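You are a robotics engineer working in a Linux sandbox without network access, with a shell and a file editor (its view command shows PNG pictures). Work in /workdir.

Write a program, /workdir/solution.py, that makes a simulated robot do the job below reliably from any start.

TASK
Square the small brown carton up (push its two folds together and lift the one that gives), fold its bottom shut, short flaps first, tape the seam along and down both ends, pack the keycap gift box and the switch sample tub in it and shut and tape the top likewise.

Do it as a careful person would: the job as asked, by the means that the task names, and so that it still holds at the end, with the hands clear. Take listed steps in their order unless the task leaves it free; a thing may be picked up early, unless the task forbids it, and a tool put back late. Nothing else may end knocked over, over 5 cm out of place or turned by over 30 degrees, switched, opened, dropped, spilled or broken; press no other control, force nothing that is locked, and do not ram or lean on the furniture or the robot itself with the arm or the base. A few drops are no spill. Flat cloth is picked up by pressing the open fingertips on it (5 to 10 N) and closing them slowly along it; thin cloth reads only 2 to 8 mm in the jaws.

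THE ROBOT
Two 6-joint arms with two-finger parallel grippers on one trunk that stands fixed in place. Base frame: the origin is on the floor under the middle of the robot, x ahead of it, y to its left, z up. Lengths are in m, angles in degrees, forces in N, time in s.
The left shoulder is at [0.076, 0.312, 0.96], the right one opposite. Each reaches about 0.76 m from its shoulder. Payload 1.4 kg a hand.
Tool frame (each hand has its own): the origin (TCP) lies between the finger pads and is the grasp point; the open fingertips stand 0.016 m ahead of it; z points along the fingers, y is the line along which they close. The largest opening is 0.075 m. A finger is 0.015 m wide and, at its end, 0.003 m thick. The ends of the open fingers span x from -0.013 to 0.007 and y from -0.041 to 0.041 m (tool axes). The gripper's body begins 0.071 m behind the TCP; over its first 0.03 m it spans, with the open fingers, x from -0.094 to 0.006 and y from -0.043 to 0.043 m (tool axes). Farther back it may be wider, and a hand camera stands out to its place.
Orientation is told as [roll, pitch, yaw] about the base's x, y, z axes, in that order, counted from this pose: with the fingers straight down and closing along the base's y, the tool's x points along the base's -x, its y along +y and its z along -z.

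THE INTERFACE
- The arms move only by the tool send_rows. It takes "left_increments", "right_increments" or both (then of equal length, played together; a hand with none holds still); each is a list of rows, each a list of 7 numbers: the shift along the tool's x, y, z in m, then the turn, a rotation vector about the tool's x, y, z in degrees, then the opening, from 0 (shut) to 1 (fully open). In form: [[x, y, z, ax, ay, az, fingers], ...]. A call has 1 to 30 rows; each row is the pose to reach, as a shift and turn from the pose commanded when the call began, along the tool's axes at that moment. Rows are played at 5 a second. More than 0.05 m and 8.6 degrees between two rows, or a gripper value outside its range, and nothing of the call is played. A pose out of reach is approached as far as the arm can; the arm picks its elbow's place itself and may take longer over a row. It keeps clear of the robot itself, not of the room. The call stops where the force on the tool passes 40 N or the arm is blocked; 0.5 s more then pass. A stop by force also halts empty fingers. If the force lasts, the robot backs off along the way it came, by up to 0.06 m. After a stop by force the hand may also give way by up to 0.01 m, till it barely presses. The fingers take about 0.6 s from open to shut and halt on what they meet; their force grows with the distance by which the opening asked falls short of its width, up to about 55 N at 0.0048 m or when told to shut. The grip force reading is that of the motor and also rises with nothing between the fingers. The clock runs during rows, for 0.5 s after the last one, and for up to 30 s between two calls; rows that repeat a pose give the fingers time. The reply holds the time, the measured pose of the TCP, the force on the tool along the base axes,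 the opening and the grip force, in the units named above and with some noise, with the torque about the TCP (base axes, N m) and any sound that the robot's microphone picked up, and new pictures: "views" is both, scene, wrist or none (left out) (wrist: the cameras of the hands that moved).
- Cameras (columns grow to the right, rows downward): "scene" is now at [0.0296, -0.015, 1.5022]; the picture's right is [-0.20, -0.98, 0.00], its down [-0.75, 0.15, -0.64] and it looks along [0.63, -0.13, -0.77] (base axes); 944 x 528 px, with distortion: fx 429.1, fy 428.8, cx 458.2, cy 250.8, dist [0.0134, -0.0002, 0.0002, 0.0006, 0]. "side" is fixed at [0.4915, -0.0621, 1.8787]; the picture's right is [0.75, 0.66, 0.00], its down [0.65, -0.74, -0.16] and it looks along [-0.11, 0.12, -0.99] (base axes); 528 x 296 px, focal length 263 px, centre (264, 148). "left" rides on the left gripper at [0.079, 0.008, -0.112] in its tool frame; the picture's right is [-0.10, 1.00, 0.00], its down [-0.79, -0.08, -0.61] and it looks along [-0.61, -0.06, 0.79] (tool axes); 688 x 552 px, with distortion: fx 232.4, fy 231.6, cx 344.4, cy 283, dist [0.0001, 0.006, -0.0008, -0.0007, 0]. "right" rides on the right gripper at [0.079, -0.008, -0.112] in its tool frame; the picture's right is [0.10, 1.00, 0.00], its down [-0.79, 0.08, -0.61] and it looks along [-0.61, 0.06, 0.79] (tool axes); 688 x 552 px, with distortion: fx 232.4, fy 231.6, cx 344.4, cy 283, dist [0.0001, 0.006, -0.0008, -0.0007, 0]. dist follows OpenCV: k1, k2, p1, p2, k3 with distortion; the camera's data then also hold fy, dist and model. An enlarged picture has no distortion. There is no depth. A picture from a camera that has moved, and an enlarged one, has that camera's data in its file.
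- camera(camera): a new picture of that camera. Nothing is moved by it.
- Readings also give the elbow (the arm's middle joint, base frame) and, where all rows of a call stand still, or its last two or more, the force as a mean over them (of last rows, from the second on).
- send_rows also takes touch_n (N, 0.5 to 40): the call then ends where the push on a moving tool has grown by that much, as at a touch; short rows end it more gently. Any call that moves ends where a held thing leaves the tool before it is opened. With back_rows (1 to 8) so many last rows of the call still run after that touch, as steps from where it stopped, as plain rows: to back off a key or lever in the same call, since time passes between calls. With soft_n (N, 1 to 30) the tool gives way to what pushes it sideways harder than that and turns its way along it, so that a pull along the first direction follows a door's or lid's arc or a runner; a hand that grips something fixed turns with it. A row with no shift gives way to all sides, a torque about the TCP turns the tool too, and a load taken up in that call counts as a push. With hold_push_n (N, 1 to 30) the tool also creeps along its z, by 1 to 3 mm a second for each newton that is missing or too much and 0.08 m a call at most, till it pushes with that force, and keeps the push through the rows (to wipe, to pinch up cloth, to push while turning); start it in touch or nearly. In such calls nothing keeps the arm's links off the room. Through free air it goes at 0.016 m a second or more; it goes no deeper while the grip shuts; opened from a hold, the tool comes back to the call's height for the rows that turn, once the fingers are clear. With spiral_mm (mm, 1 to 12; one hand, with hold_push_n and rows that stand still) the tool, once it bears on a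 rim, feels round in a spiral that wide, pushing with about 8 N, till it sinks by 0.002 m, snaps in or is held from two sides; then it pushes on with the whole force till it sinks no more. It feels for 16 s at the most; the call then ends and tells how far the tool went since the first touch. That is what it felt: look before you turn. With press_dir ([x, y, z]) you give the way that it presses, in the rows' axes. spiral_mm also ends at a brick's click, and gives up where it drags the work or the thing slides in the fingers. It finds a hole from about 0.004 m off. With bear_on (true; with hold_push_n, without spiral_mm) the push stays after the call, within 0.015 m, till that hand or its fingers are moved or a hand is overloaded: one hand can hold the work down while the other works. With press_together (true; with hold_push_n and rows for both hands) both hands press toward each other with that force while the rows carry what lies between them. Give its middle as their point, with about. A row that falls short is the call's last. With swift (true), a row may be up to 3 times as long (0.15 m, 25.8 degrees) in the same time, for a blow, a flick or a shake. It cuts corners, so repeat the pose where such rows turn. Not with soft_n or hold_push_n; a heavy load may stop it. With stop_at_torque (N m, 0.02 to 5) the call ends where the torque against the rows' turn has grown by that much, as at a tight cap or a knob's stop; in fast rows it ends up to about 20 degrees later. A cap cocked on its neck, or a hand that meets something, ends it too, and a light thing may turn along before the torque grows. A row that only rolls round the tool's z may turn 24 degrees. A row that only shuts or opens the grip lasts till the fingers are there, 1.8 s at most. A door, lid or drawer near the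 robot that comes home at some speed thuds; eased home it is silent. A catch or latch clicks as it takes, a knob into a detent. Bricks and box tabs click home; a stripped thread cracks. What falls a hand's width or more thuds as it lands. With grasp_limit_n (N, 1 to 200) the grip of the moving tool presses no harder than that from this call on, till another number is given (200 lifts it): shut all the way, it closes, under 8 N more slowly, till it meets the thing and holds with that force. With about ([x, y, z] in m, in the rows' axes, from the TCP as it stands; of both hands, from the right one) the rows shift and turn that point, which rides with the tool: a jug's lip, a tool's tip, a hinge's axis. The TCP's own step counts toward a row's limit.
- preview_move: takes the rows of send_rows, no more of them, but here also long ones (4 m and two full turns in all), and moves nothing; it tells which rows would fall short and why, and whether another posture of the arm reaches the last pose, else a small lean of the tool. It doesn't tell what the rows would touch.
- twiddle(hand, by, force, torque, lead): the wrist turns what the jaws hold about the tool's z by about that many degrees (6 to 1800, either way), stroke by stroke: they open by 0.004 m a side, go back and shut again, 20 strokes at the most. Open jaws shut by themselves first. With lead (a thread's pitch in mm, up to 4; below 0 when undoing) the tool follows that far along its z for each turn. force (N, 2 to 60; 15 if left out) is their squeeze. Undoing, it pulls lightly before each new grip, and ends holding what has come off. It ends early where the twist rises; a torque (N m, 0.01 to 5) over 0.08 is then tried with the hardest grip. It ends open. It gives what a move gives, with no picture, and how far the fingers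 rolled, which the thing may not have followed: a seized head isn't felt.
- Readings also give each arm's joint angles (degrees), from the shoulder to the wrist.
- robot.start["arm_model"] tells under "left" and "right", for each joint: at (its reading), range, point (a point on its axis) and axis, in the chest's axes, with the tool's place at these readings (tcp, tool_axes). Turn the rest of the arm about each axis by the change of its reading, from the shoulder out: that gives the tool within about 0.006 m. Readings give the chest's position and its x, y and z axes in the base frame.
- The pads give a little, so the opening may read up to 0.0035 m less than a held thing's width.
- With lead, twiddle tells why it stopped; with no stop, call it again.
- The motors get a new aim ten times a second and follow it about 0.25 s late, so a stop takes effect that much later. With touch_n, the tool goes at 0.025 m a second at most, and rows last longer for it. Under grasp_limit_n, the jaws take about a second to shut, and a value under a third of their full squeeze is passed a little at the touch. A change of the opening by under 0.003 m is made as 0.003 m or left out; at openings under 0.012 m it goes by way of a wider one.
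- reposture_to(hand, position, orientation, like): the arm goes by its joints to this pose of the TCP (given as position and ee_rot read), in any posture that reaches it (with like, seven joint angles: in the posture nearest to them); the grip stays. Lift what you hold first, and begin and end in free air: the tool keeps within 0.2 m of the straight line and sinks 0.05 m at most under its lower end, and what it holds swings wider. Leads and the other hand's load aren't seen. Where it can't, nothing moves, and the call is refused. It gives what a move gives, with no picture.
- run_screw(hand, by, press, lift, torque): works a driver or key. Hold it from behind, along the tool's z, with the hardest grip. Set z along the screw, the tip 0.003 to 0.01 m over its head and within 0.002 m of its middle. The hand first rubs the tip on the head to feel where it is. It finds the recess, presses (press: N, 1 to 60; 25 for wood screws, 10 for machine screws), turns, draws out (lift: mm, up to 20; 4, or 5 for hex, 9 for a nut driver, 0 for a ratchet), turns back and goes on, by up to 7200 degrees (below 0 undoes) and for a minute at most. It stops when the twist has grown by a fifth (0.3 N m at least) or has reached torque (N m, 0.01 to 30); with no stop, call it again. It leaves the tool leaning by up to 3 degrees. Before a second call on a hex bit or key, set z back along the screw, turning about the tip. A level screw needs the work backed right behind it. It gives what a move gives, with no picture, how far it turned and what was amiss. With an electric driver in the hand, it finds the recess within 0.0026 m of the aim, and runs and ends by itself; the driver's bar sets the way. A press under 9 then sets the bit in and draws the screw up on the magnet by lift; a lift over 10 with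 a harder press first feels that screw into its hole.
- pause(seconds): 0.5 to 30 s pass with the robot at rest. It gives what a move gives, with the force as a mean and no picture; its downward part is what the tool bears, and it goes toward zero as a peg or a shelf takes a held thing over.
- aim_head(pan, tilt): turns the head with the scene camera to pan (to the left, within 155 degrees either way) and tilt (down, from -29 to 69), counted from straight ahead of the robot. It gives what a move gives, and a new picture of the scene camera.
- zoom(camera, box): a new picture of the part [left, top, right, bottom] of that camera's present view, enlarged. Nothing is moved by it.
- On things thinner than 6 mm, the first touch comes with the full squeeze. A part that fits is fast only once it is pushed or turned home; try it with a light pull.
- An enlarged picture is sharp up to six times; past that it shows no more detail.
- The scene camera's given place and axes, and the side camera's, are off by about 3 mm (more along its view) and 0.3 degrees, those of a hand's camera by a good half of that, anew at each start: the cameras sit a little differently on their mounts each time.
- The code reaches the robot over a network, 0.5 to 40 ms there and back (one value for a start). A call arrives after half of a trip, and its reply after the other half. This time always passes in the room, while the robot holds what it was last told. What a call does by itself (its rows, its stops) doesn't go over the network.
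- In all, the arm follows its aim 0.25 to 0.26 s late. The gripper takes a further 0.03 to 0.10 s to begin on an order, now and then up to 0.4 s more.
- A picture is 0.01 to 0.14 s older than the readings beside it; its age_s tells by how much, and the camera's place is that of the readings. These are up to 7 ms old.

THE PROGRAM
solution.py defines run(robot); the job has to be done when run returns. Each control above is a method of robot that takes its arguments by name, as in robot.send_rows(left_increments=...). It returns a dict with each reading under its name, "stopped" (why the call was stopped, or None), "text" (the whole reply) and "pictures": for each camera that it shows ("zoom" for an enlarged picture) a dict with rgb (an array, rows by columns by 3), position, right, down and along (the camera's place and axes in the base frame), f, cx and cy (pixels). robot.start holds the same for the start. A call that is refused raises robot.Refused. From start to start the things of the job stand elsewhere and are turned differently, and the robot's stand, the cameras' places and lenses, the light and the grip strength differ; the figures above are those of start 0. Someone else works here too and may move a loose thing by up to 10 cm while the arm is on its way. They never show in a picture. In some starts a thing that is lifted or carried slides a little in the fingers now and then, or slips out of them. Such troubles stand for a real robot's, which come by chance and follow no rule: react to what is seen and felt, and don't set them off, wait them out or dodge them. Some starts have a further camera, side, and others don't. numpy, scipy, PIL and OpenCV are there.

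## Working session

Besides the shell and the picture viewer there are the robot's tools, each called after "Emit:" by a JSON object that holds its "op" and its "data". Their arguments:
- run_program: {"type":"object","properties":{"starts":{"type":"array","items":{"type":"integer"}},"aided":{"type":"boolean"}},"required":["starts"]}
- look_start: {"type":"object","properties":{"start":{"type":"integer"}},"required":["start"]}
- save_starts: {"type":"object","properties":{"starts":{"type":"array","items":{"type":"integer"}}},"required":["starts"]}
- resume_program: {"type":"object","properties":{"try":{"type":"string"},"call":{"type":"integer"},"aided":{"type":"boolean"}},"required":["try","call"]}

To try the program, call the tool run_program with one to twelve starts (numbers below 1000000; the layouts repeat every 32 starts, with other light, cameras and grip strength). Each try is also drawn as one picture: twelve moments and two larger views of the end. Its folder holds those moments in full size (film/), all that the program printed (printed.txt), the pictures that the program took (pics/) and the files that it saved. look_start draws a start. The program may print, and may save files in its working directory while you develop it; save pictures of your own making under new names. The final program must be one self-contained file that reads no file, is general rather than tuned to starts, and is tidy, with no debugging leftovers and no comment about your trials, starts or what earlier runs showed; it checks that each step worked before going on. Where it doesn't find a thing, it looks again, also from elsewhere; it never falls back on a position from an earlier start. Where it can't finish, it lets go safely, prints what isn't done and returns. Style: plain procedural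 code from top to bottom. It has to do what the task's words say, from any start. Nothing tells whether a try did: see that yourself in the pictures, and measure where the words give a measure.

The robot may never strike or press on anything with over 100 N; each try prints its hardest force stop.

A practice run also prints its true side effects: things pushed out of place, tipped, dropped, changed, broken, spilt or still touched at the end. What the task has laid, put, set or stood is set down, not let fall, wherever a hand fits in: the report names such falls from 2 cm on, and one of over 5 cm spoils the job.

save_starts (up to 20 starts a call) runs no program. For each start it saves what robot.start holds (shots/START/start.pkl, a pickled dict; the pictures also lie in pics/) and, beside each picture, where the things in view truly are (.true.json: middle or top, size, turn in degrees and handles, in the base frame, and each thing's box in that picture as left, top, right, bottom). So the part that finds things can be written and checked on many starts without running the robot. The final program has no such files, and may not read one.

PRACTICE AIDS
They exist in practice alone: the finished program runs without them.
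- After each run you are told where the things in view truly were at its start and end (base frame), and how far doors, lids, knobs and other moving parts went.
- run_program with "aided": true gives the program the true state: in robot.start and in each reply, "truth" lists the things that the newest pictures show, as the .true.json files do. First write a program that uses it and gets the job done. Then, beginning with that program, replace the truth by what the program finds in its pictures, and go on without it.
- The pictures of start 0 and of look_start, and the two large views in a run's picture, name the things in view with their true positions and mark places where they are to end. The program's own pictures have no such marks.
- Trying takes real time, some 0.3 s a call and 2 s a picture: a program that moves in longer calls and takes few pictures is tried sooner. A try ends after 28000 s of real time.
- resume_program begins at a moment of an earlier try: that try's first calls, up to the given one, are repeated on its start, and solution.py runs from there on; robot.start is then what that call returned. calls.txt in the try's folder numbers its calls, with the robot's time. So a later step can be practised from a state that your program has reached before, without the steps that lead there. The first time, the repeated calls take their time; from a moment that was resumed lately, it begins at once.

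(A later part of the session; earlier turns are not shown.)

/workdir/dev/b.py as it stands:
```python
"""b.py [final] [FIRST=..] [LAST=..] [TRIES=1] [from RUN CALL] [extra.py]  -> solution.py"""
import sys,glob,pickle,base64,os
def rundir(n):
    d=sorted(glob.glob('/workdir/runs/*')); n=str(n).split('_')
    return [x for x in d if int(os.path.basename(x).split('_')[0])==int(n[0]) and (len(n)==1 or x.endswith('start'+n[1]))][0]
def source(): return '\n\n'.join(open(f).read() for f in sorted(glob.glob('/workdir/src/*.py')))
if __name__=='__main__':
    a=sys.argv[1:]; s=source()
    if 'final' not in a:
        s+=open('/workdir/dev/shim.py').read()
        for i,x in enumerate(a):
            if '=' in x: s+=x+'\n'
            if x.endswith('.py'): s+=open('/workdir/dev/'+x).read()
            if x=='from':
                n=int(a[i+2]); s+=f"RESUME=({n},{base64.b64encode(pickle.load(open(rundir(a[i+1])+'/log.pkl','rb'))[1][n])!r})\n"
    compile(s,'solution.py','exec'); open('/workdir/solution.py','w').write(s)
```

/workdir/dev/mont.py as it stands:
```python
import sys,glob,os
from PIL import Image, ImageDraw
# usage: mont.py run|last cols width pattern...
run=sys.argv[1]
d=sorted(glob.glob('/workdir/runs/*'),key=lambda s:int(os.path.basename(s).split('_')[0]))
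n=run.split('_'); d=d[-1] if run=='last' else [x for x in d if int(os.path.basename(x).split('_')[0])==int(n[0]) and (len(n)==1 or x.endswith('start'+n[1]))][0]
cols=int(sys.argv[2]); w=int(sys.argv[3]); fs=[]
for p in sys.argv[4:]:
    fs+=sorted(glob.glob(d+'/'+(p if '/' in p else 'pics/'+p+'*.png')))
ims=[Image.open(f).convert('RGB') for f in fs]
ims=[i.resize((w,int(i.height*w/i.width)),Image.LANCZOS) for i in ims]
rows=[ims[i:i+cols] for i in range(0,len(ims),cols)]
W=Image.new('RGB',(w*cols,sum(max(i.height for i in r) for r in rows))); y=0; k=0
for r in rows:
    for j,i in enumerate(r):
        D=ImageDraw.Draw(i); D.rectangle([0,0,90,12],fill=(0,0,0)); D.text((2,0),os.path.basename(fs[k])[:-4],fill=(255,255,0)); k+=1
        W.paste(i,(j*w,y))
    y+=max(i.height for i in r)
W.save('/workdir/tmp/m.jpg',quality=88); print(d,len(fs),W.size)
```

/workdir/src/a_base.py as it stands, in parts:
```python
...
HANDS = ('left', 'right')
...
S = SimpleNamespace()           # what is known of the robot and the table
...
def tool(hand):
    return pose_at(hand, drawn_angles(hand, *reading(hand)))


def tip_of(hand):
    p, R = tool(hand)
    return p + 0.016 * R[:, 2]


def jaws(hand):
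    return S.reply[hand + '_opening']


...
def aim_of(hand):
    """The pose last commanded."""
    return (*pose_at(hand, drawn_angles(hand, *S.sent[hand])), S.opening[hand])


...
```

Emit:
{"op": "run_program", "data": {"starts": [18,3,0,7], "aided": true}}

```text
start 18: the program ran to its end; ended at 126 s after 74 calls; force stops 0; side effects: parcel carton is still touched; parcel carton right is still touched; parcel carton back is still touched; parcel carton left is still touched; picture: runs/061_start18/film.png
truly, at the start (base frame, m): small brown carton middle [0.476, -0.118, 0.742], turned -89.0 degrees; keycap gift box middle [0.51, 0.196, 0.758], turned -162.0 degrees; small brown carton inside top [0.431, -0.119, 0.818], turned -89.0 degrees; switch sample tub middle [0.338, 0.175, 0.761], turned 173.0 degrees; small brown carton front bottom flap middle [0.387, -0.119, 0.742], turned to 0.0 degrees (shut 90.0, open 0.0); small brown carton left bottom flap middle [0.39, -0.084, 0.748], turned to 0.0 degrees (shut 90.0, open 0.0); small brown carton back bottom flap middle [0.389, -0.269, 0.751], turned to 0.0 degrees (shut 90.0, open 0.0); small brown carton left wall middle [0.475, -0.083, 0.748], turned to 2.0 degrees (shut 90.0, open 0.0); small brown carton back wall middle [0.478, -0.268, 0.751], turned to 178.0 degrees (shut 90.0, open 0.0); small brown carton left top flap middle [0.56, -0.082, 0.748], turned to 0.0 degrees (shut 90.0, open 0.0); small brown carton front top flap middle [0.565, -0.117, 0.742], turned to 0.0 degrees (shut 90.0, open 0.0); small brown carton back top flap middle [0.567, -0.267, 0.751], turned to 0.0 degrees (shut 90.0, open 0.0); folded green t-shirt middle [0.436, 0.514, 0.77], turned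 -89.0 degrees; folded green t-shirt middle [0.433, 0.505, 0.75], turned -91.0 degrees; macro pad leaflet middle [0.721, -0.2, 0.873], turned 90.0 degrees; teal tape gun middle [0.554, -0.506, 0.769], turned 3.0 degrees
truly, at the end (base frame, m): small brown carton middle [0.474, -0.106, 0.742], turned -89.0 degrees; keycap gift box middle [0.376, 0.267, 0.758], turned -180.0 degrees; small brown carton inside top [0.429, -0.107, 0.819], turned -89.0 degrees; switch sample tub middle [0.503, 0.267, 0.761], turned 171.0 degrees; small brown carton left wall middle [0.473, -0.059, 0.785], turned to 31.6 degrees (shut 90.0, open 0.0); small brown carton right wall middle [0.476, -0.281, 0.781], turned to 31.6 degrees (shut 90.0, open 0.0); small brown carton left top flap middle [0.558, -0.058, 0.785], turned to 0.0 degrees (shut 90.0, open 0.0); small brown carton back wall middle [0.476, -0.234, 0.824], turned to 148.4 degrees (shut 90.0, open 0.0); small brown carton left bottom flap middle [0.388, -0.061, 0.785], turned to 0.0 degrees (shut 90.0, open 0.0); small brown carton right bottom flap middle [0.392, -0.283, 0.781], turned to -0.0 degrees (shut 90.0, open 0.0); small brown carton back top flap middle [0.565, -0.233, 0.824], turned to 0.0 degrees (shut 90.0, open 0.0); small brown carton back bottom flap middle [0.387, -0.235, 0.824], turned to 0.0 degrees (shut 90.0, open 0.0); small brown carton front top flap middle [0.563, -0.105, 0.742], turned to 0.0 degrees (shut 90.0, open 0.0); small brown carton front bottom flap middle [0.385, -0.108, 0.742], turned to 0.0 degrees (shut 90.0, open 0.0); teal tape gun middle [0.554, -0.506, 0.769], turned 3.0 degrees; macro pad leaflet middle [0.721, -0.2, 0.873], turned 90.0 degrees
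truly, parts that move: small brown carton front bottom flap turns from 90 (shut) to 0 (open) degrees: 0 at the start, 0 to 0 on the way, 0 at the end; small brown carton left bottom flap turns from 90 (shut) to 0 (open) degrees: 0 at the start, 0 to 0 on the way, 0 at the end; small brown carton back bottom flap turns from 90 (shut) to 0 (open) degrees: 0 at the start, 0 to 0 on the way, 0 at the end; small brown carton left wall turns from 90 (shut) to 0 (open) degrees: 2 at the start, 2 to 31.6 on the way, 31.6 at the end; small brown carton back wall turns from 90 (shut) to 0 (open) degrees: 178 at the start, 148.4 to 178 on the way, 148.4 at the end; small brown carton left top flap turns from 90 (shut) to 0 (open) degrees: 0 at the start, 0 to 0 on the way, 0 at the end; small brown carton front top flap turns from 90 (shut) to 0 (open) degrees: 0 at the start, 0 to 0 on the way, 0 at the end; small brown carton back top flap turns from 90 (shut) to 0 (open) degrees: 0 at the start, 0 to 0 on the way, 0 at the end
== 0 [0] t0 looking round
[4] carton 477,-196 y1 v1.00 e.65 c.94
[4] gift box 509,193 y19 v1.00 e.94 c.71 T 510,196,758 y-162
[4] tub 338,172 y0 v1.01 e.94 c.81 T 338,175,761 y173
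[4] gun 553,-508 y2 v1.00 e.93 c.84
[39] carton 476,-197 y1 v1.00 e.55 c.90 T 477,-193,742 y1 Kw=178 lw=2
left [ 0.1  0.4  0.2 -1.6  0.1  0.1 -4.8 -1.5  3.4  1.2 -0.1 -3.2  0.3 -0.2] 0.77
right [-0.6  0.3 -0.1  1.7 -2.1  5.9  7.  -9.9 -0.3  2.  -0.8 -2.3 -0.2 -0.6] 0.78
== 1 [39] t64 making room
[40] gift box 509,193 y19 v1.00 e.93 c.71 T 510,196,758 y-162
[42] w gift box 508,196 y19 v.59 e.88 c.84 T 510,196,758 y-162
[51] w gift box 375,266 y0 v.59 e.90 c.90 T 376,267,758 y-180
[52] tub 338,171 y0 v1.01 e.91 c.95 T 338,175,761 y173
[54] w tub 335,173 y0 v.62 e.87 c.92 T 338,175,761 y173
[63] w tub 492,267 y0 v.56 e.49 c.67 T 503,267,761 y171
[64] tub 501,263 y0 v.78 e.84 c.97 T 503,267,761 y171
== 2 [65] t105 squaring the carton up
[66] carton 478,-197 y1 s1 v1.00 e.52 c.92 T 477,-193,742 y1 Kw=178 lw=2
[69] carton 477,-197 y1 v1.00 e.55 c.90 T 477,-193,742 y1 Kw=178 lw=2
[74] carton 478,-177 y4 s1 v.93 e.33 c.88 T 475,-170,742 y1 Kw=148 lw=32
EXC Trouble('the fold did not give') ['square_up:992', 'crack_open:938', 'check:38']

start 3: the program ran to its end; ended at 119 s after 59 calls; force stops 1, the hardest at 46 N; side effects: none; picture: runs/061_start3/film.png
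truly, at the start (base frame, m): small brown carton middle [0.407, -0.033, 0.742], turned -95.0 degrees; keycap gift box middle [0.382, 0.204, 0.758], turned -169.0 degrees; small brown carton inside top [0.363, -0.029, 0.818], turned -95.0 degrees; switch sample tub middle [0.513, 0.301, 0.761], turned 41.0 degrees; folded green t-shirt middle [0.386, 0.564, 0.77], turned -89.0 degrees; folded green t-shirt middle [0.383, 0.555, 0.75], turned -91.0 degrees; teal tape gun middle [0.473, -0.458, 0.769], turned -2.0 degrees; small brown carton right bottom flap middle [0.306, -0.21, 0.744], turned to -0.0 degrees (shut 90.0, open 0.0); small brown carton right wall middle [0.391, -0.218, 0.744], turned to 2.0 degrees (shut 90.0, open 0.0); small brown carton back bottom flap middle [0.306, -0.175, 0.751], turned to 0.0 degrees (shut 90.0, open 0.0); small brown carton back wall middle [0.394, -0.183, 0.751], turned to 178.0 degrees (shut 90.0, open 0.0); small brown carton back top flap middle [0.483, -0.19, 0.751], turned to 0.0 degrees (shut 90.0, open 0.0)
truly, at the end (base frame, m): small brown carton middle [0.398, -0.101, 0.743], turned -97.0 degrees; keycap gift box middle [0.382, 0.204, 0.758], turned -169.0 degrees; small brown carton inside top [0.354, -0.097, 0.82], turned -97.0 degrees; switch sample tub middle [0.513, 0.301, 0.761], turned 41.0 degrees; small brown carton left wall middle [0.402, -0.066, 0.752], turned to 3.6 degrees (shut 90.0, open 0.0); small brown carton left bottom flap middle [0.318, -0.057, 0.752], turned to 0.1 degrees (shut 90.0, open 0.0); small brown carton left top flap middle [0.486, -0.076, 0.752], turned to 0.1 degrees (shut 90.0, open 0.0); small brown carton front bottom flap middle [0.31, -0.091, 0.743], turned to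 -0.0 degrees (shut 90.0, open 0.0); small brown carton front top flap middle [0.486, -0.111, 0.743], turned to -0.0 degrees (shut 90.0, open 0.0); small brown carton back wall middle [0.381, -0.25, 0.755], turned to 176.4 degrees (shut 90.0, open 0.0); small brown carton back bottom flap middle [0.293, -0.24, 0.754], turned to 0.1 degrees (shut 90.0, open 0.0); small brown carton back top flap middle [0.469, -0.26, 0.754], turned to 0.1 degrees (shut 90.0, open 0.0); small brown carton right bottom flap middle [0.293, -0.275, 0.745], turned to 0.0 degrees (shut 90.0, open 0.0); teal tape gun middle [0.473, -0.458, 0.769], turned -2.0 degrees; macro pad leaflet middle [0.671, -0.15, 0.873], turned 90.0 degrees; pad keycap middle [0.808, 0.053, 0.746], turned 93.0 degrees
truly, parts that move: small brown carton right bottom flap turns from 90 (shut) to 0 (open) degrees: -0 at the start, -0 to -0 on the way, 0 at the end; small brown carton right wall turns from 90 (shut) to 0 (open) degrees: 2 at the start, 2 to 2 on the way, 2 at the end; small brown carton back bottom flap turns from 90 (shut) to 0 (open) degrees: 0 at the start, 0 to 0.1 on the way, 0.1 at the end; small brown carton back wall turns from 90 (shut) to 0 (open) degrees: 178 at the start, 126.4 to 178 on the way, 176.4 at the end; small brown carton back top flap turns from 90 (shut) to 0 (open) degrees: 0 at the start, 0 to 0.1 on the way, 0.1 at the end; small brown carton left wall turns from 90 (shut) to 0 (open) degrees: 2 at the start, 2 to 53.6 on the way, 3.6 at the end; small brown carton left bottom flap turns from 90 (shut) to 0 (open) degrees: 0 at the start, 0 to 0.1 on the way, 0.1 at the end; small brown carton front bottom flap turns from 90 (shut) to 0 (open) degrees: 0 at the start, 0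 to 0 on the way, -0 at the end
== 0 [0] t0 looking round
[4] carton 403,-105 y-5 v1.00 e.73 c.92
[4] gift box 384,205 y12 v1.00 e.85 c.62 T 382,204,758 y-169
[4] tub 514,301 y0 v1.01 e.92 c.91 T 513,301,761 y41
[4] gun 475,-449 y-2 v1.00 e.89 c.84 T 473,-458,769 y-2
[40] carton 403,-105 y-5 v1.00 e.58 c.91 T 400,-108,742 y-5 Kw=178 lw=2 rw=2
left [-0.4  0.7 -0.2  0.7 -0.6  0.5  4.6  3.3 -0.1 -2.   2.   0.5  0.3 -0.4] 0.71
right [ 0.1 -0.4  0.8 -1.2 -0.3  0.8  2.3  1.  -0.4  0.1  0.6 -0.4 -0.2 -0.2] 0.65
== 1 [40] t72 making room
== 2 [40] t72 squaring the carton up
[41] carton 403,-105 y-5 s2 v1.00 e.59 c.91 T 400,-108,742 y-5 Kw=178 lw=2 rw=2
[44] carton 403,-105 y-5 v1.00 e.55 c.88 T 400,-108,742 y-5 Kw=178 lw=2 rw=2
[49] carton 406,-82 y-5 s30 v.99 e.52 c.84 T 403,-85,744 y-5 t1 Kw=151 lw=29 rw=2
[53] carton 405,-93 y-5 s15 v1.00 e.49 c.84 T 403,-96,742 y-5 Kw=165 lw=15 rw=2
[59] >> stopped in row 10 (right hand): the force on the tool passed its limit at 46 N (the readings are from after the stop); the commanded pose is now the measured one ['stopped in row 10 (right hand): the force on the tool passed its limit at 46 N (the readings are from after the stop); the commanded pose is now the measured one']
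EXC Trouble('a move fell short (stopped in row 10 (right hand): the force on the tool passed its limit at 46 N (the readings are from after the stop); the commanded pose is now the measured one)') ['square_up:996', 'open_out:978', 'send:258', 'check:38']

start 0: the program ran to its end; ended at 132 s after 73 calls; force stops 0; side effects: parcel carton right is still touched; parcel carton back is still touched; parcel carton left is still touched; picture: runs/061_start0/film.png
truly, at the start (base frame, m): small brown carton middle [0.525, -0.057, 0.742], turned -105.0 degrees; keycap gift box middle [0.503, 0.188, 0.758], turned -30.0 degrees; small brown carton inside top [0.482, -0.045, 0.818], turned -105.0 degrees; switch sample tub middle [0.381, 0.189, 0.761], turned 99.0 degrees; folded green t-shirt middle [0.486, 0.564, 0.77], turned -89.0 degrees; folded green t-shirt middle [0.483, 0.555, 0.75], turned -91.0 degrees; teal tape gun middle [0.527, -0.454, 0.769], turned 11.0 degrees; small brown carton right bottom flap middle [0.394, -0.213, 0.744], turned to -0.0 degrees (shut 90.0, open 0.0); small brown carton back bottom flap middle [0.399, -0.178, 0.751], turned to 0.0 degrees (shut 90.0, open 0.0); small brown carton back wall middle [0.485, -0.202, 0.751], turned to 178.0 degrees (shut 90.0, open 0.0); small brown carton right top flap middle [0.558, -0.258, 0.744], turned to -0.0 degrees (shut 90.0, open 0.0)
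truly, at the end (base frame, m): small brown carton middle [0.526, -0.05, 0.742], turned -105.0 degrees; keycap gift box middle [0.407, 0.264, 0.758], turned 0.0 degrees; small brown carton inside top [0.483, -0.038, 0.819], turned -105.0 degrees; switch sample tub middle [0.547, 0.261, 0.761], turned -6.0 degrees; small brown carton left wall middle [0.538, -0.004, 0.785], turned to 32.1 degrees (shut 90.0, open 0.0); small brown carton right wall middle [0.48, -0.218, 0.782], turned to 32.1 degrees (shut 90.0, open 0.0); small brown carton left top flap middle [0.62, -0.027, 0.785], turned to 0.0 degrees (shut 90.0, open 0.0); small brown carton back wall middle [0.492, -0.173, 0.825], turned to 147.9 degrees (shut 90.0, open 0.0); small brown carton left bottom flap middle [0.456, 0.018, 0.785], turned to 0.0 degrees (shut 90.0, open 0.0); small brown carton right top flap middle [0.562, -0.241, 0.782], turned to -0.0 degrees (shut 90.0, open 0.0); small brown carton right bottom flap middle [0.398, -0.196, 0.782], turned to -0.0 degrees (shut 90.0, open 0.0); small brown carton back top flap middle [0.578, -0.196, 0.825], turned to 0.0 degrees (shut 90.0, open 0.0); small brown carton back bottom flap middle [0.406, -0.149, 0.825], turned to 0.0 degrees (shut 90.0, open 0.0); small brown carton front top flap middle [0.611, -0.073, 0.742], turned to -0.0 degrees (shut 90.0, open 0.0); small brown carton front bottom flap middle [0.44, -0.027, 0.742], turned to 0.0 degrees (shut 90.0, open 0.0); teal tape gun middle [0.527, -0.454, 0.769], turned 11.0 degrees
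truly, parts that move: small brown carton right bottom flap turns from 90 (shut) to 0 (open) degrees: -0 at the start, -0 to -0 on the way, -0 at the end; small brown carton back bottom flap turns from 90 (shut) to 0 (open) degrees: 0 at the start, 0 to 0 on the way, 0 at the end; small brown carton back wall turns from 90 (shut) to 0 (open) degrees: 178 at the start, 147.9 to 178 on the way, 147.9 at the end; small brown carton right top flap turns from 90 (shut) to 0 (open) degrees: -0 at the start, -0 to -0 on the way, -0 at the end; small brown carton left bottom flap turns from 90 (shut) to 0 (open) degrees: 0 at the start, 0 to 0 on the way, 0 at the end; small brown carton front bottom flap turns from 90 (shut) to 0 (open) degrees: 0 at the start, 0 to 0 on the way, 0 at the end; small brown carton left wall turns from 90 (shut) to 0 (open) degrees: 2 at the start, 2 to 32.1 on the way, 32.1 at the end; small brown carton left top flap turns from 90 (shut) to 0 (open) degrees: 0 at the start, 0 to 0 on the way, 0 at the end
== 0 [0] t0 looking round
[4] carton 508,-129 y-15 v1.00 e.53 c.94
[4] gift box 507,187 y-30 v1.00 e.93 c.63 T 503,188,758 y-30
[4] tub 385,189 y0 v1.01 e.92 c.92 T 381,189,761 y99
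[4] gun 527,-452 y11 v1.00 e.91 c.67
[39] carton 508,-129 y-15 v1.00 e.51 c.90 T 506,-129,742 y-15 Kw=178 lw=2
left [ -0.1   0.5  -0.5  -3.6   0.   -2.4 -13.6  -1.3  -0.8  -2.4  -1.1   0.3   0.4  -0.6] 0.69
right [ 0.1  0.5 -0.1  1.5  1.6 -0.2  8.8  4.  -0.6 -0.8 -0.4 -2.7  0.1 -0.5] 0.75
== 1 [39] t70 making room
[40] tub 385,189 y0 v1.01 e.96 c.89 T 381,189,761 y99
[42] w tub 380,190 y0 v.62 e.88 c.92 T 381,189,761 y99
[51] w tub 550,266 y0 v.56 e.92 c.95 T 547,261,761 y-6
[52] gift box 507,187 y-30 v1.00 e.93 c.64 T 503,188,758 y-30
[54] w gift box 505,188 y-30 v.67 e.87 c.65 T 503,188,758 y-30
[63] w gift box 410,265 y-1 v.64 e.85 c.69 T 407,264,758 y0
== 2 [64] t111 squaring the carton up
[65] carton 508,-129 y-15 s2 v1.00 e.50 c.90 T 506,-129,742 y-15 Kw=178 lw=2
[68] carton 507,-129 y-16 v1.00 e.48 c.89 T 506,-129,742 y-15 Kw=178 lw=2
[73] carton 516,-88 y-15 s2 v.97 e.30 c.84 T 510,-111,742 y-15 Kw=148 lw=32
EXC Trouble('the fold did not give') ['square_up:992', 'crack_open:938', 'check:38']

start 7: the program ran to its end; ended at 129 s after 75 calls; force stops 0; side effects: parcel carton is still touched; parcel carton right is still touched; parcel carton back is still touched; parcel carton left is still touched; picture: runs/061_start7/film.png
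truly, at the start (base frame, m): small brown carton middle [0.534, -0.09, 0.742], turned -104.0 degrees; keycap gift box middle [0.633, 0.107, 0.758], turned 120.0 degrees; small brown carton inside top [0.491, -0.079, 0.818], turned -104.0 degrees; switch sample tub middle [0.523, 0.134, 0.761], turned -35.0 degrees; small brown carton right bottom flap middle [0.406, -0.248, 0.744], turned to -0.0 degrees (shut 90.0, open 0.0); folded green t-shirt middle [0.536, 0.514, 0.77], turned -89.0 degrees; small brown carton back bottom flap middle [0.411, -0.213, 0.751], turned to 0.0 degrees (shut 90.0, open 0.0); folded green t-shirt middle [0.533, 0.505, 0.75], turned -91.0 degrees; small brown carton back wall middle [0.497, -0.235, 0.751], turned to 178.0 degrees (shut 90.0, open 0.0); teal tape gun middle [0.649, -0.515, 0.769], turned 4.0 degrees; small brown carton right top flap middle [0.571, -0.29, 0.744], turned to -0.0 degrees (shut 90.0, open 0.0); small brown carton back top flap middle [0.583, -0.257, 0.751], turned to 0.0 degrees (shut 90.0, open 0.0)
truly, at the end (base frame, m): small brown carton middle [0.532, -0.083, 0.742], turned -103.0 degrees; keycap gift box middle [0.571, 0.26, 0.758], turned -180.0 degrees; small brown carton inside top [0.489, -0.074, 0.819], turned -103.0 degrees; switch sample tub middle [0.488, 0.26, 0.761], turned -49.0 degrees; small brown carton left wall middle [0.543, -0.038, 0.785], turned to 31.1 degrees (shut 90.0, open 0.0); small brown carton right wall middle [0.493, -0.254, 0.781], turned to 31.1 degrees (shut 90.0, open 0.0); small brown carton left bottom flap middle [0.46, -0.019, 0.785], turned to 0.0 degrees (shut 90.0, open 0.0); small brown carton back wall middle [0.504, -0.209, 0.823], turned to 148.9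 degrees (shut 90.0, open 0.0); small brown carton right bottom flap middle [0.411, -0.235, 0.78], turned to -0.0 degrees (shut 90.0, open 0.0); small brown carton left top flap middle [0.626, -0.057, 0.785], turned to 0.0 degrees (shut 90.0, open 0.0); small brown carton back bottom flap middle [0.417, -0.189, 0.823], turned to 0.0 degrees (shut 90.0, open 0.0); small brown carton front bottom flap middle [0.446, -0.064, 0.742], turned to 0.0 degrees (shut 90.0, open 0.0); small brown carton back top flap middle [0.59, -0.229, 0.823], turned to 0.0 degrees (shut 90.0, open 0.0); small brown carton front top flap middle [0.619, -0.103, 0.742], turned to 0.0 degrees (shut 90.0, open 0.0); teal tape gun middle [0.649, -0.515, 0.769], turned 4.0 degrees; macro pad leaflet middle [0.821, -0.2, 0.873], turned 90.0 degrees
truly, parts that move: small brown carton right bottom flap turns from 90 (shut) to 0 (open) degrees: -0 at the start, -0 to -0 on the way, -0 at the end; small brown carton back bottom flap turns from 90 (shut) to 0 (open) degrees: 0 at the start, 0 to 0 on the way, 0 at the end; small brown carton back wall turns from 90 (shut) to 0 (open) degrees: 178 at the start, 148.9 to 178 on the way, 148.9 at the end; small brown carton right top flap turns from 90 (shut) to 0 (open) degrees: -0 at the start, -0 to -0 on the way, -0 at the end; small brown carton back top flap turns from 90 (shut) to 0 (open) degrees: 0 at the start, 0 to 0 on the way, 0 at the end; small brown carton left bottom flap turns from 90 (shut) to 0 (open) degrees: 0 at the start, 0 to 0 on the way, 0 at the end; small brown carton front bottom flap turns from 90 (shut) to 0 (open) degrees: 0 at the start, 0 to 0 on the way, 0 at the end; small brown carton left wall turns from 90 (shut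) to 0 (open) degrees: 2 at the start, 2 to 31.1 on the way, 31.1 at the end
== 0 [0] t0 looking round
[4] carton 525,-159 y-14 v1.00 e.57 c.90
[4] gift box 643,111 y-59 v1.00 e.90 c.58 T 633,107,758 y120
[4] tub 532,138 y0 v1.01 e.89 c.83 T 523,134,761 y-35
[4] gun 659,-513 y3 v.94 e.94 c.82
[39] carton 525,-160 y-14 v1.00 e.51 c.88 T 516,-163,742 y-14 Kw=178 lw=2
left [-0.5  0.   0.3  3.2 -0.8  3.5 22.3  6.7 -1.6  2.1  0.  -1.2  0.2 -0.3] 0.55
right [-0.1 -0.1  0.2  4.1 -0.5 -6.7 27.6  4.3 -5.2 -0.4 -1.5 -2.9 -0.5  0. ] 0.58
== 1 [39] t65 making room
[40] tub 532,138 y0 v1.01 e.90 c.88 T 523,134,761 y-35
[42] w tub 538,139 y0 v.47 e.72 c.85 T 523,134,761 y-35
[51] w tub 494,266 y0 v.56 e.70 c.75 T 490,260,761 y-50
[52] gift box 642,110 y-59 v1.00 e.95 c.56 T 633,107,758 y120
[54] w gift box 651,109 y-61 v.82 e.81 c.76 T 633,107,758 y120
[63] w gift box 623,267 y0 v.69 e.47 c.79 T 571,260,758 y-180
[64] gift box 580,263 y0 v.63 e.69 c.43 T 571,260,758 y-180
[66] gift box 579,263 y0 v1.00 e.83 c.62 T 571,260,758 y-180
== 2 [66] t106 squaring the carton up
[67] carton 525,-159 y-14 s3 v1.00 e.51 c.88 T 516,-163,742 y-14 Kw=178 lw=2
[70] carton 524,-159 y-14 v1.00 e.49 c.88 T 516,-163,742 y-14 Kw=178 lw=2
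[75] carton 473,-216 y-12 s27 v.93 e.29 c.78 T 518,-146,742 y-13 Kw=149 lw=31
EXC Trouble('the fold did not give') ['square_up:992', 'crack_open:938', 'check:38']
```

```bash
cd /workdir; cat tmp/kin.txt | cut -c1-170; ls runs/061_start3/film; sed -n 53,59p runs/061_start3/calls.txt; cat > dev/lg.py <<'E'
"""lg.py RUN from to: the log's calls"""
import sys,pickle,numpy as np
from b import rundir,source
exec(compile(source(),'src','exec'))
L,St=pickle.load(open(rundir(sys.argv[1])+'/log.pkl','rb')); f=lambda v,n=0:','.join(f'{x:.{n}f}' for x in v)
for l in L:
    if l[1]=='send_rows' and int(sys.argv[2])<=l[0]<=int(sys.argv[3]):
        vars(S).update(pickle.loads(St[l[0]-1])[0]); S.reply=l[3]; o=f"{l[0]} t{l[3]['t']:.0f} {[w for w in l[5] if w not in ('send','move','set_jaws')][-1]}"
        for h in HANDS:
            if h+'_increments' in l[2]: o+=f" | {h[0]} n{len(l[2][h+'_increments'])} tip {f(tip_of(h)*1000)} d {f((tool(h)[0]-aim_of(h)[0])*1000)} F {f(l[3][h+'_wrist_force'])} o{jaws(h)*1000:.1f}"
        print(o,l[3].get('heard') or '')
E
cd dev; python3 lg.py 61_3 45 59; python3 mont.py 61_3 2 480 'film/1[01]*' 
```

```text
0 0.33 t621
1 0.28 t37 
    2 FAIL the right hand cannot reach ['square_up', 'crack_open', 'travel', 'check']
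2 0.23 t596 3:rooml@stand_up=-8 11:rooml@pick_up=-0 14:roomr@roll_to=-23 14:roomr@tape_seam=-4
3 0.23 t588 2:gifl@crack_open=-2 3:rooml@stand_up=-8 14:roomr@roll_to=-23 14:roomr@tape_seam=-4
4 0.33 t616
5 0.33 t52 
    2 FAIL the right hand cannot reach ['square_up', 'crack_open', 'move', 'send', 'check'] 2:reachr@crack_open=-24
6 0.38 t32 
    2 FAIL the right hand cannot reach ['square_up', 'crack_open', 'travel', 'check']
7 0.38 t370 
    9 FAIL the left hand cannot reach ['stand_up', 'move', 'send', 'check'] 9:reachl@stand_up=-7 9:rooml@stand_up=-5
8 0.33 t58 
    2 FAIL the right hand cannot reach ['square_up', 'crack_open', 'move', 'send', 'check'] 2:reachr@crack_open=-13
9 0.33 t52 
    2 FAIL the right hand cannot reach ['square_up', 'crack_open', 'move', 'send', 'check'] 2:reachr@crack_open=-13
10 0.33 t604
11 0.33 t612
12 0.33 t622
13 0.28 t622 3:arms@stand_up=-1
14 0.23 t620 1:rooml@make_room=-4 3:rooml@stand_up=-8 11:rooml@pick_up=-3 14:roomr@roll_to=-23 14:roomr@tape_seam=-4
15 0.38 t57 
    2 FAIL the right hand cannot reach ['square_up', 'crack_open', 'move', 'send', 'check'] 2:reachr@crack_open=-22
16 0.23 t96 1:rooml@pick_up=-6 2:reachr@crack_open=-2 2:gunr@crack_open=-15 
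    3 FAIL the right hand cannot reach ['stand_up', 'move', 'send', 'check'] 3:reachr@stand_up=-9
17 0.28 t613
18 0.28 t618
19 0.23 t610 1:rooml@make_room=-4 3:rooml@stand_up=-8 11:rooml@pick_up=-3 14:roomr@roll_to=-23 14:roomr@tape_seam=-4
20 0.33 t52 
    2 FAIL the right hand cannot reach ['square_up', 'crack_open', 'move', 'send', 'check'] 2:reachr@crack_open=-13
21 0.33 t621
22 0.33 t13 
    1 FAIL the tub is out of reach ['make_room', 'pick_up', 'check']
23 0.28 t596 1:rooml@make_room=-3 2:gifl@crack_open=-4 2:tubl@crack_open=-8 2:tubl@open_out=-1 10:rooml@pick_up=-3
24 0.38 t8 
    1 FAIL the left hand cannot reach ['make_room', 'travel', 'check']
25 0.23 t613 1:rooml@make_room=-4 3:rooml@stand_up=-8 11:rooml@pick_up=-3 14:roomr@roll_to=-23 14:roomr@tape_seam=-4
26 0.28 t56 
    2 FAIL the right hand cannot reach ['square_up', 'crack_open', 'move', 'send', 'check'] 2:reachr@crack_open=-25
27 0.28 t612 3:rooml@stand_up=-3
28 0.38 t31 
    2 FAIL the right hand cannot reach ['square_up', 'crack_open', 'travel', 'check']
29 0.28 t15 
    1 FAIL the tub is out of reach ['make_room', 'pick_up', 'check']
30 0.23 t607 1:rooml@make_room=-4 2:gifl@crack_open=-3 3:arms@stand_up=-7 3:rooml@stand_up=-21 11:rooml@pick_up=-3 14:roomr@roll_to=-23 14:roomr@tape_seam=-4
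31 0.38 t66 
    2 FAIL the right hand cannot reach ['square_up', 'crack_open', 'move', 'send', 'check'] 2:reachr@crack_open=-26
00_0s.png
01_18s.png
02_23s.png
03_34s.png
04_41s.png
05_56s.png
06_62s.png
07_81s.png
08_87s.png
09_100s.png
10_106s.png
11_119s.png
53 103.9 s zoom
54 105.1 s send_rows
55 106.0 s send_rows
56 107.6 s send_rows
57 110.2 s send_rows
58 116.8 s send_rows
59 119.1 s send_rows
45 t87 crack_open | l n2 tip 420,86,757 d -0,-0,2 F -1,0,1 o0.0 | r n2 tip 387,-308,756 d 1,1,1 F -0,-0,2 o0.0 
46 t88 crack_open | l n6 tip 419,92,736 d -2,-3,7 F -2,2,8 o0.0 | r n6 tip 387,-310,740 d 0,0,2 F -0,-0,1 o0.0 
47 t92 crack_open | l n16 tip 418,91,736 d -4,0,10 F 3,7,16 o0.0 | r n16 tip 389,-275,760 d -0,-10,-3 F 0,-4,-1 o0.0 
48 t97 crack_open | l n22 tip 418,90,737 d -4,7,6 F -0,10,15 o0.0 | r n22 tip 390,-254,821 d -2,-14,-5 F 0,-6,-0 o0.0 
50 t100 crack_open | r n9 tip 394,-212,871 d -2,-7,-2 F 0,-3,-1 o0.0 
51 t103 crack_open | r n12 tip 385,-307,766 d -0,0,0 F 1,1,2 o0.0 
52 t104 crack_open | l n3 tip 419,90,769 d -1,1,-1 F 1,0,-2 o0.0 | r n3 tip 382,-326,825 d -1,1,-2 F -1,1,-2 o0.0 
54 t105 travel | l n1 tip 423,111,767 d 1,0,1 F -6,1,3 o0.0 
55 t106 travel | r n2 tip 390,-252,828 d -1,1,-1 F 1,-0,1 o75.1 
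56 t108 open_out | l n5 tip 421,94,743 d 0,1,1 F 1,0,2 o0.0 | r n5 tip 391,-251,780 d 0,1,1 F -0,0,1 o75.1 
57 t110 open_out | l n10 tip 420,73,754 d -0,2,0 F -2,1,2 o0.0 | r n10 tip 394,-219,784 d -2,-5,-1 F -3,-1,1 o75.1 
58 t117 open_out | l n30 tip 407,-24,758 d -3,12,12 F 2,25,23 o0.0 | r n30 tip 391,-276,884 d -3,-49,-7 F 1,-19,5 o75.1 
59 t119 open_out | l n10 tip 404,-23,762 d -5,12,16 F -1,1,1 o0.0 | r n10 tip 387,-284,883 d -6,-103,7 F 0,0,1 o75.1 
/workdir/runs/061_start3 2 (960, 300)
```

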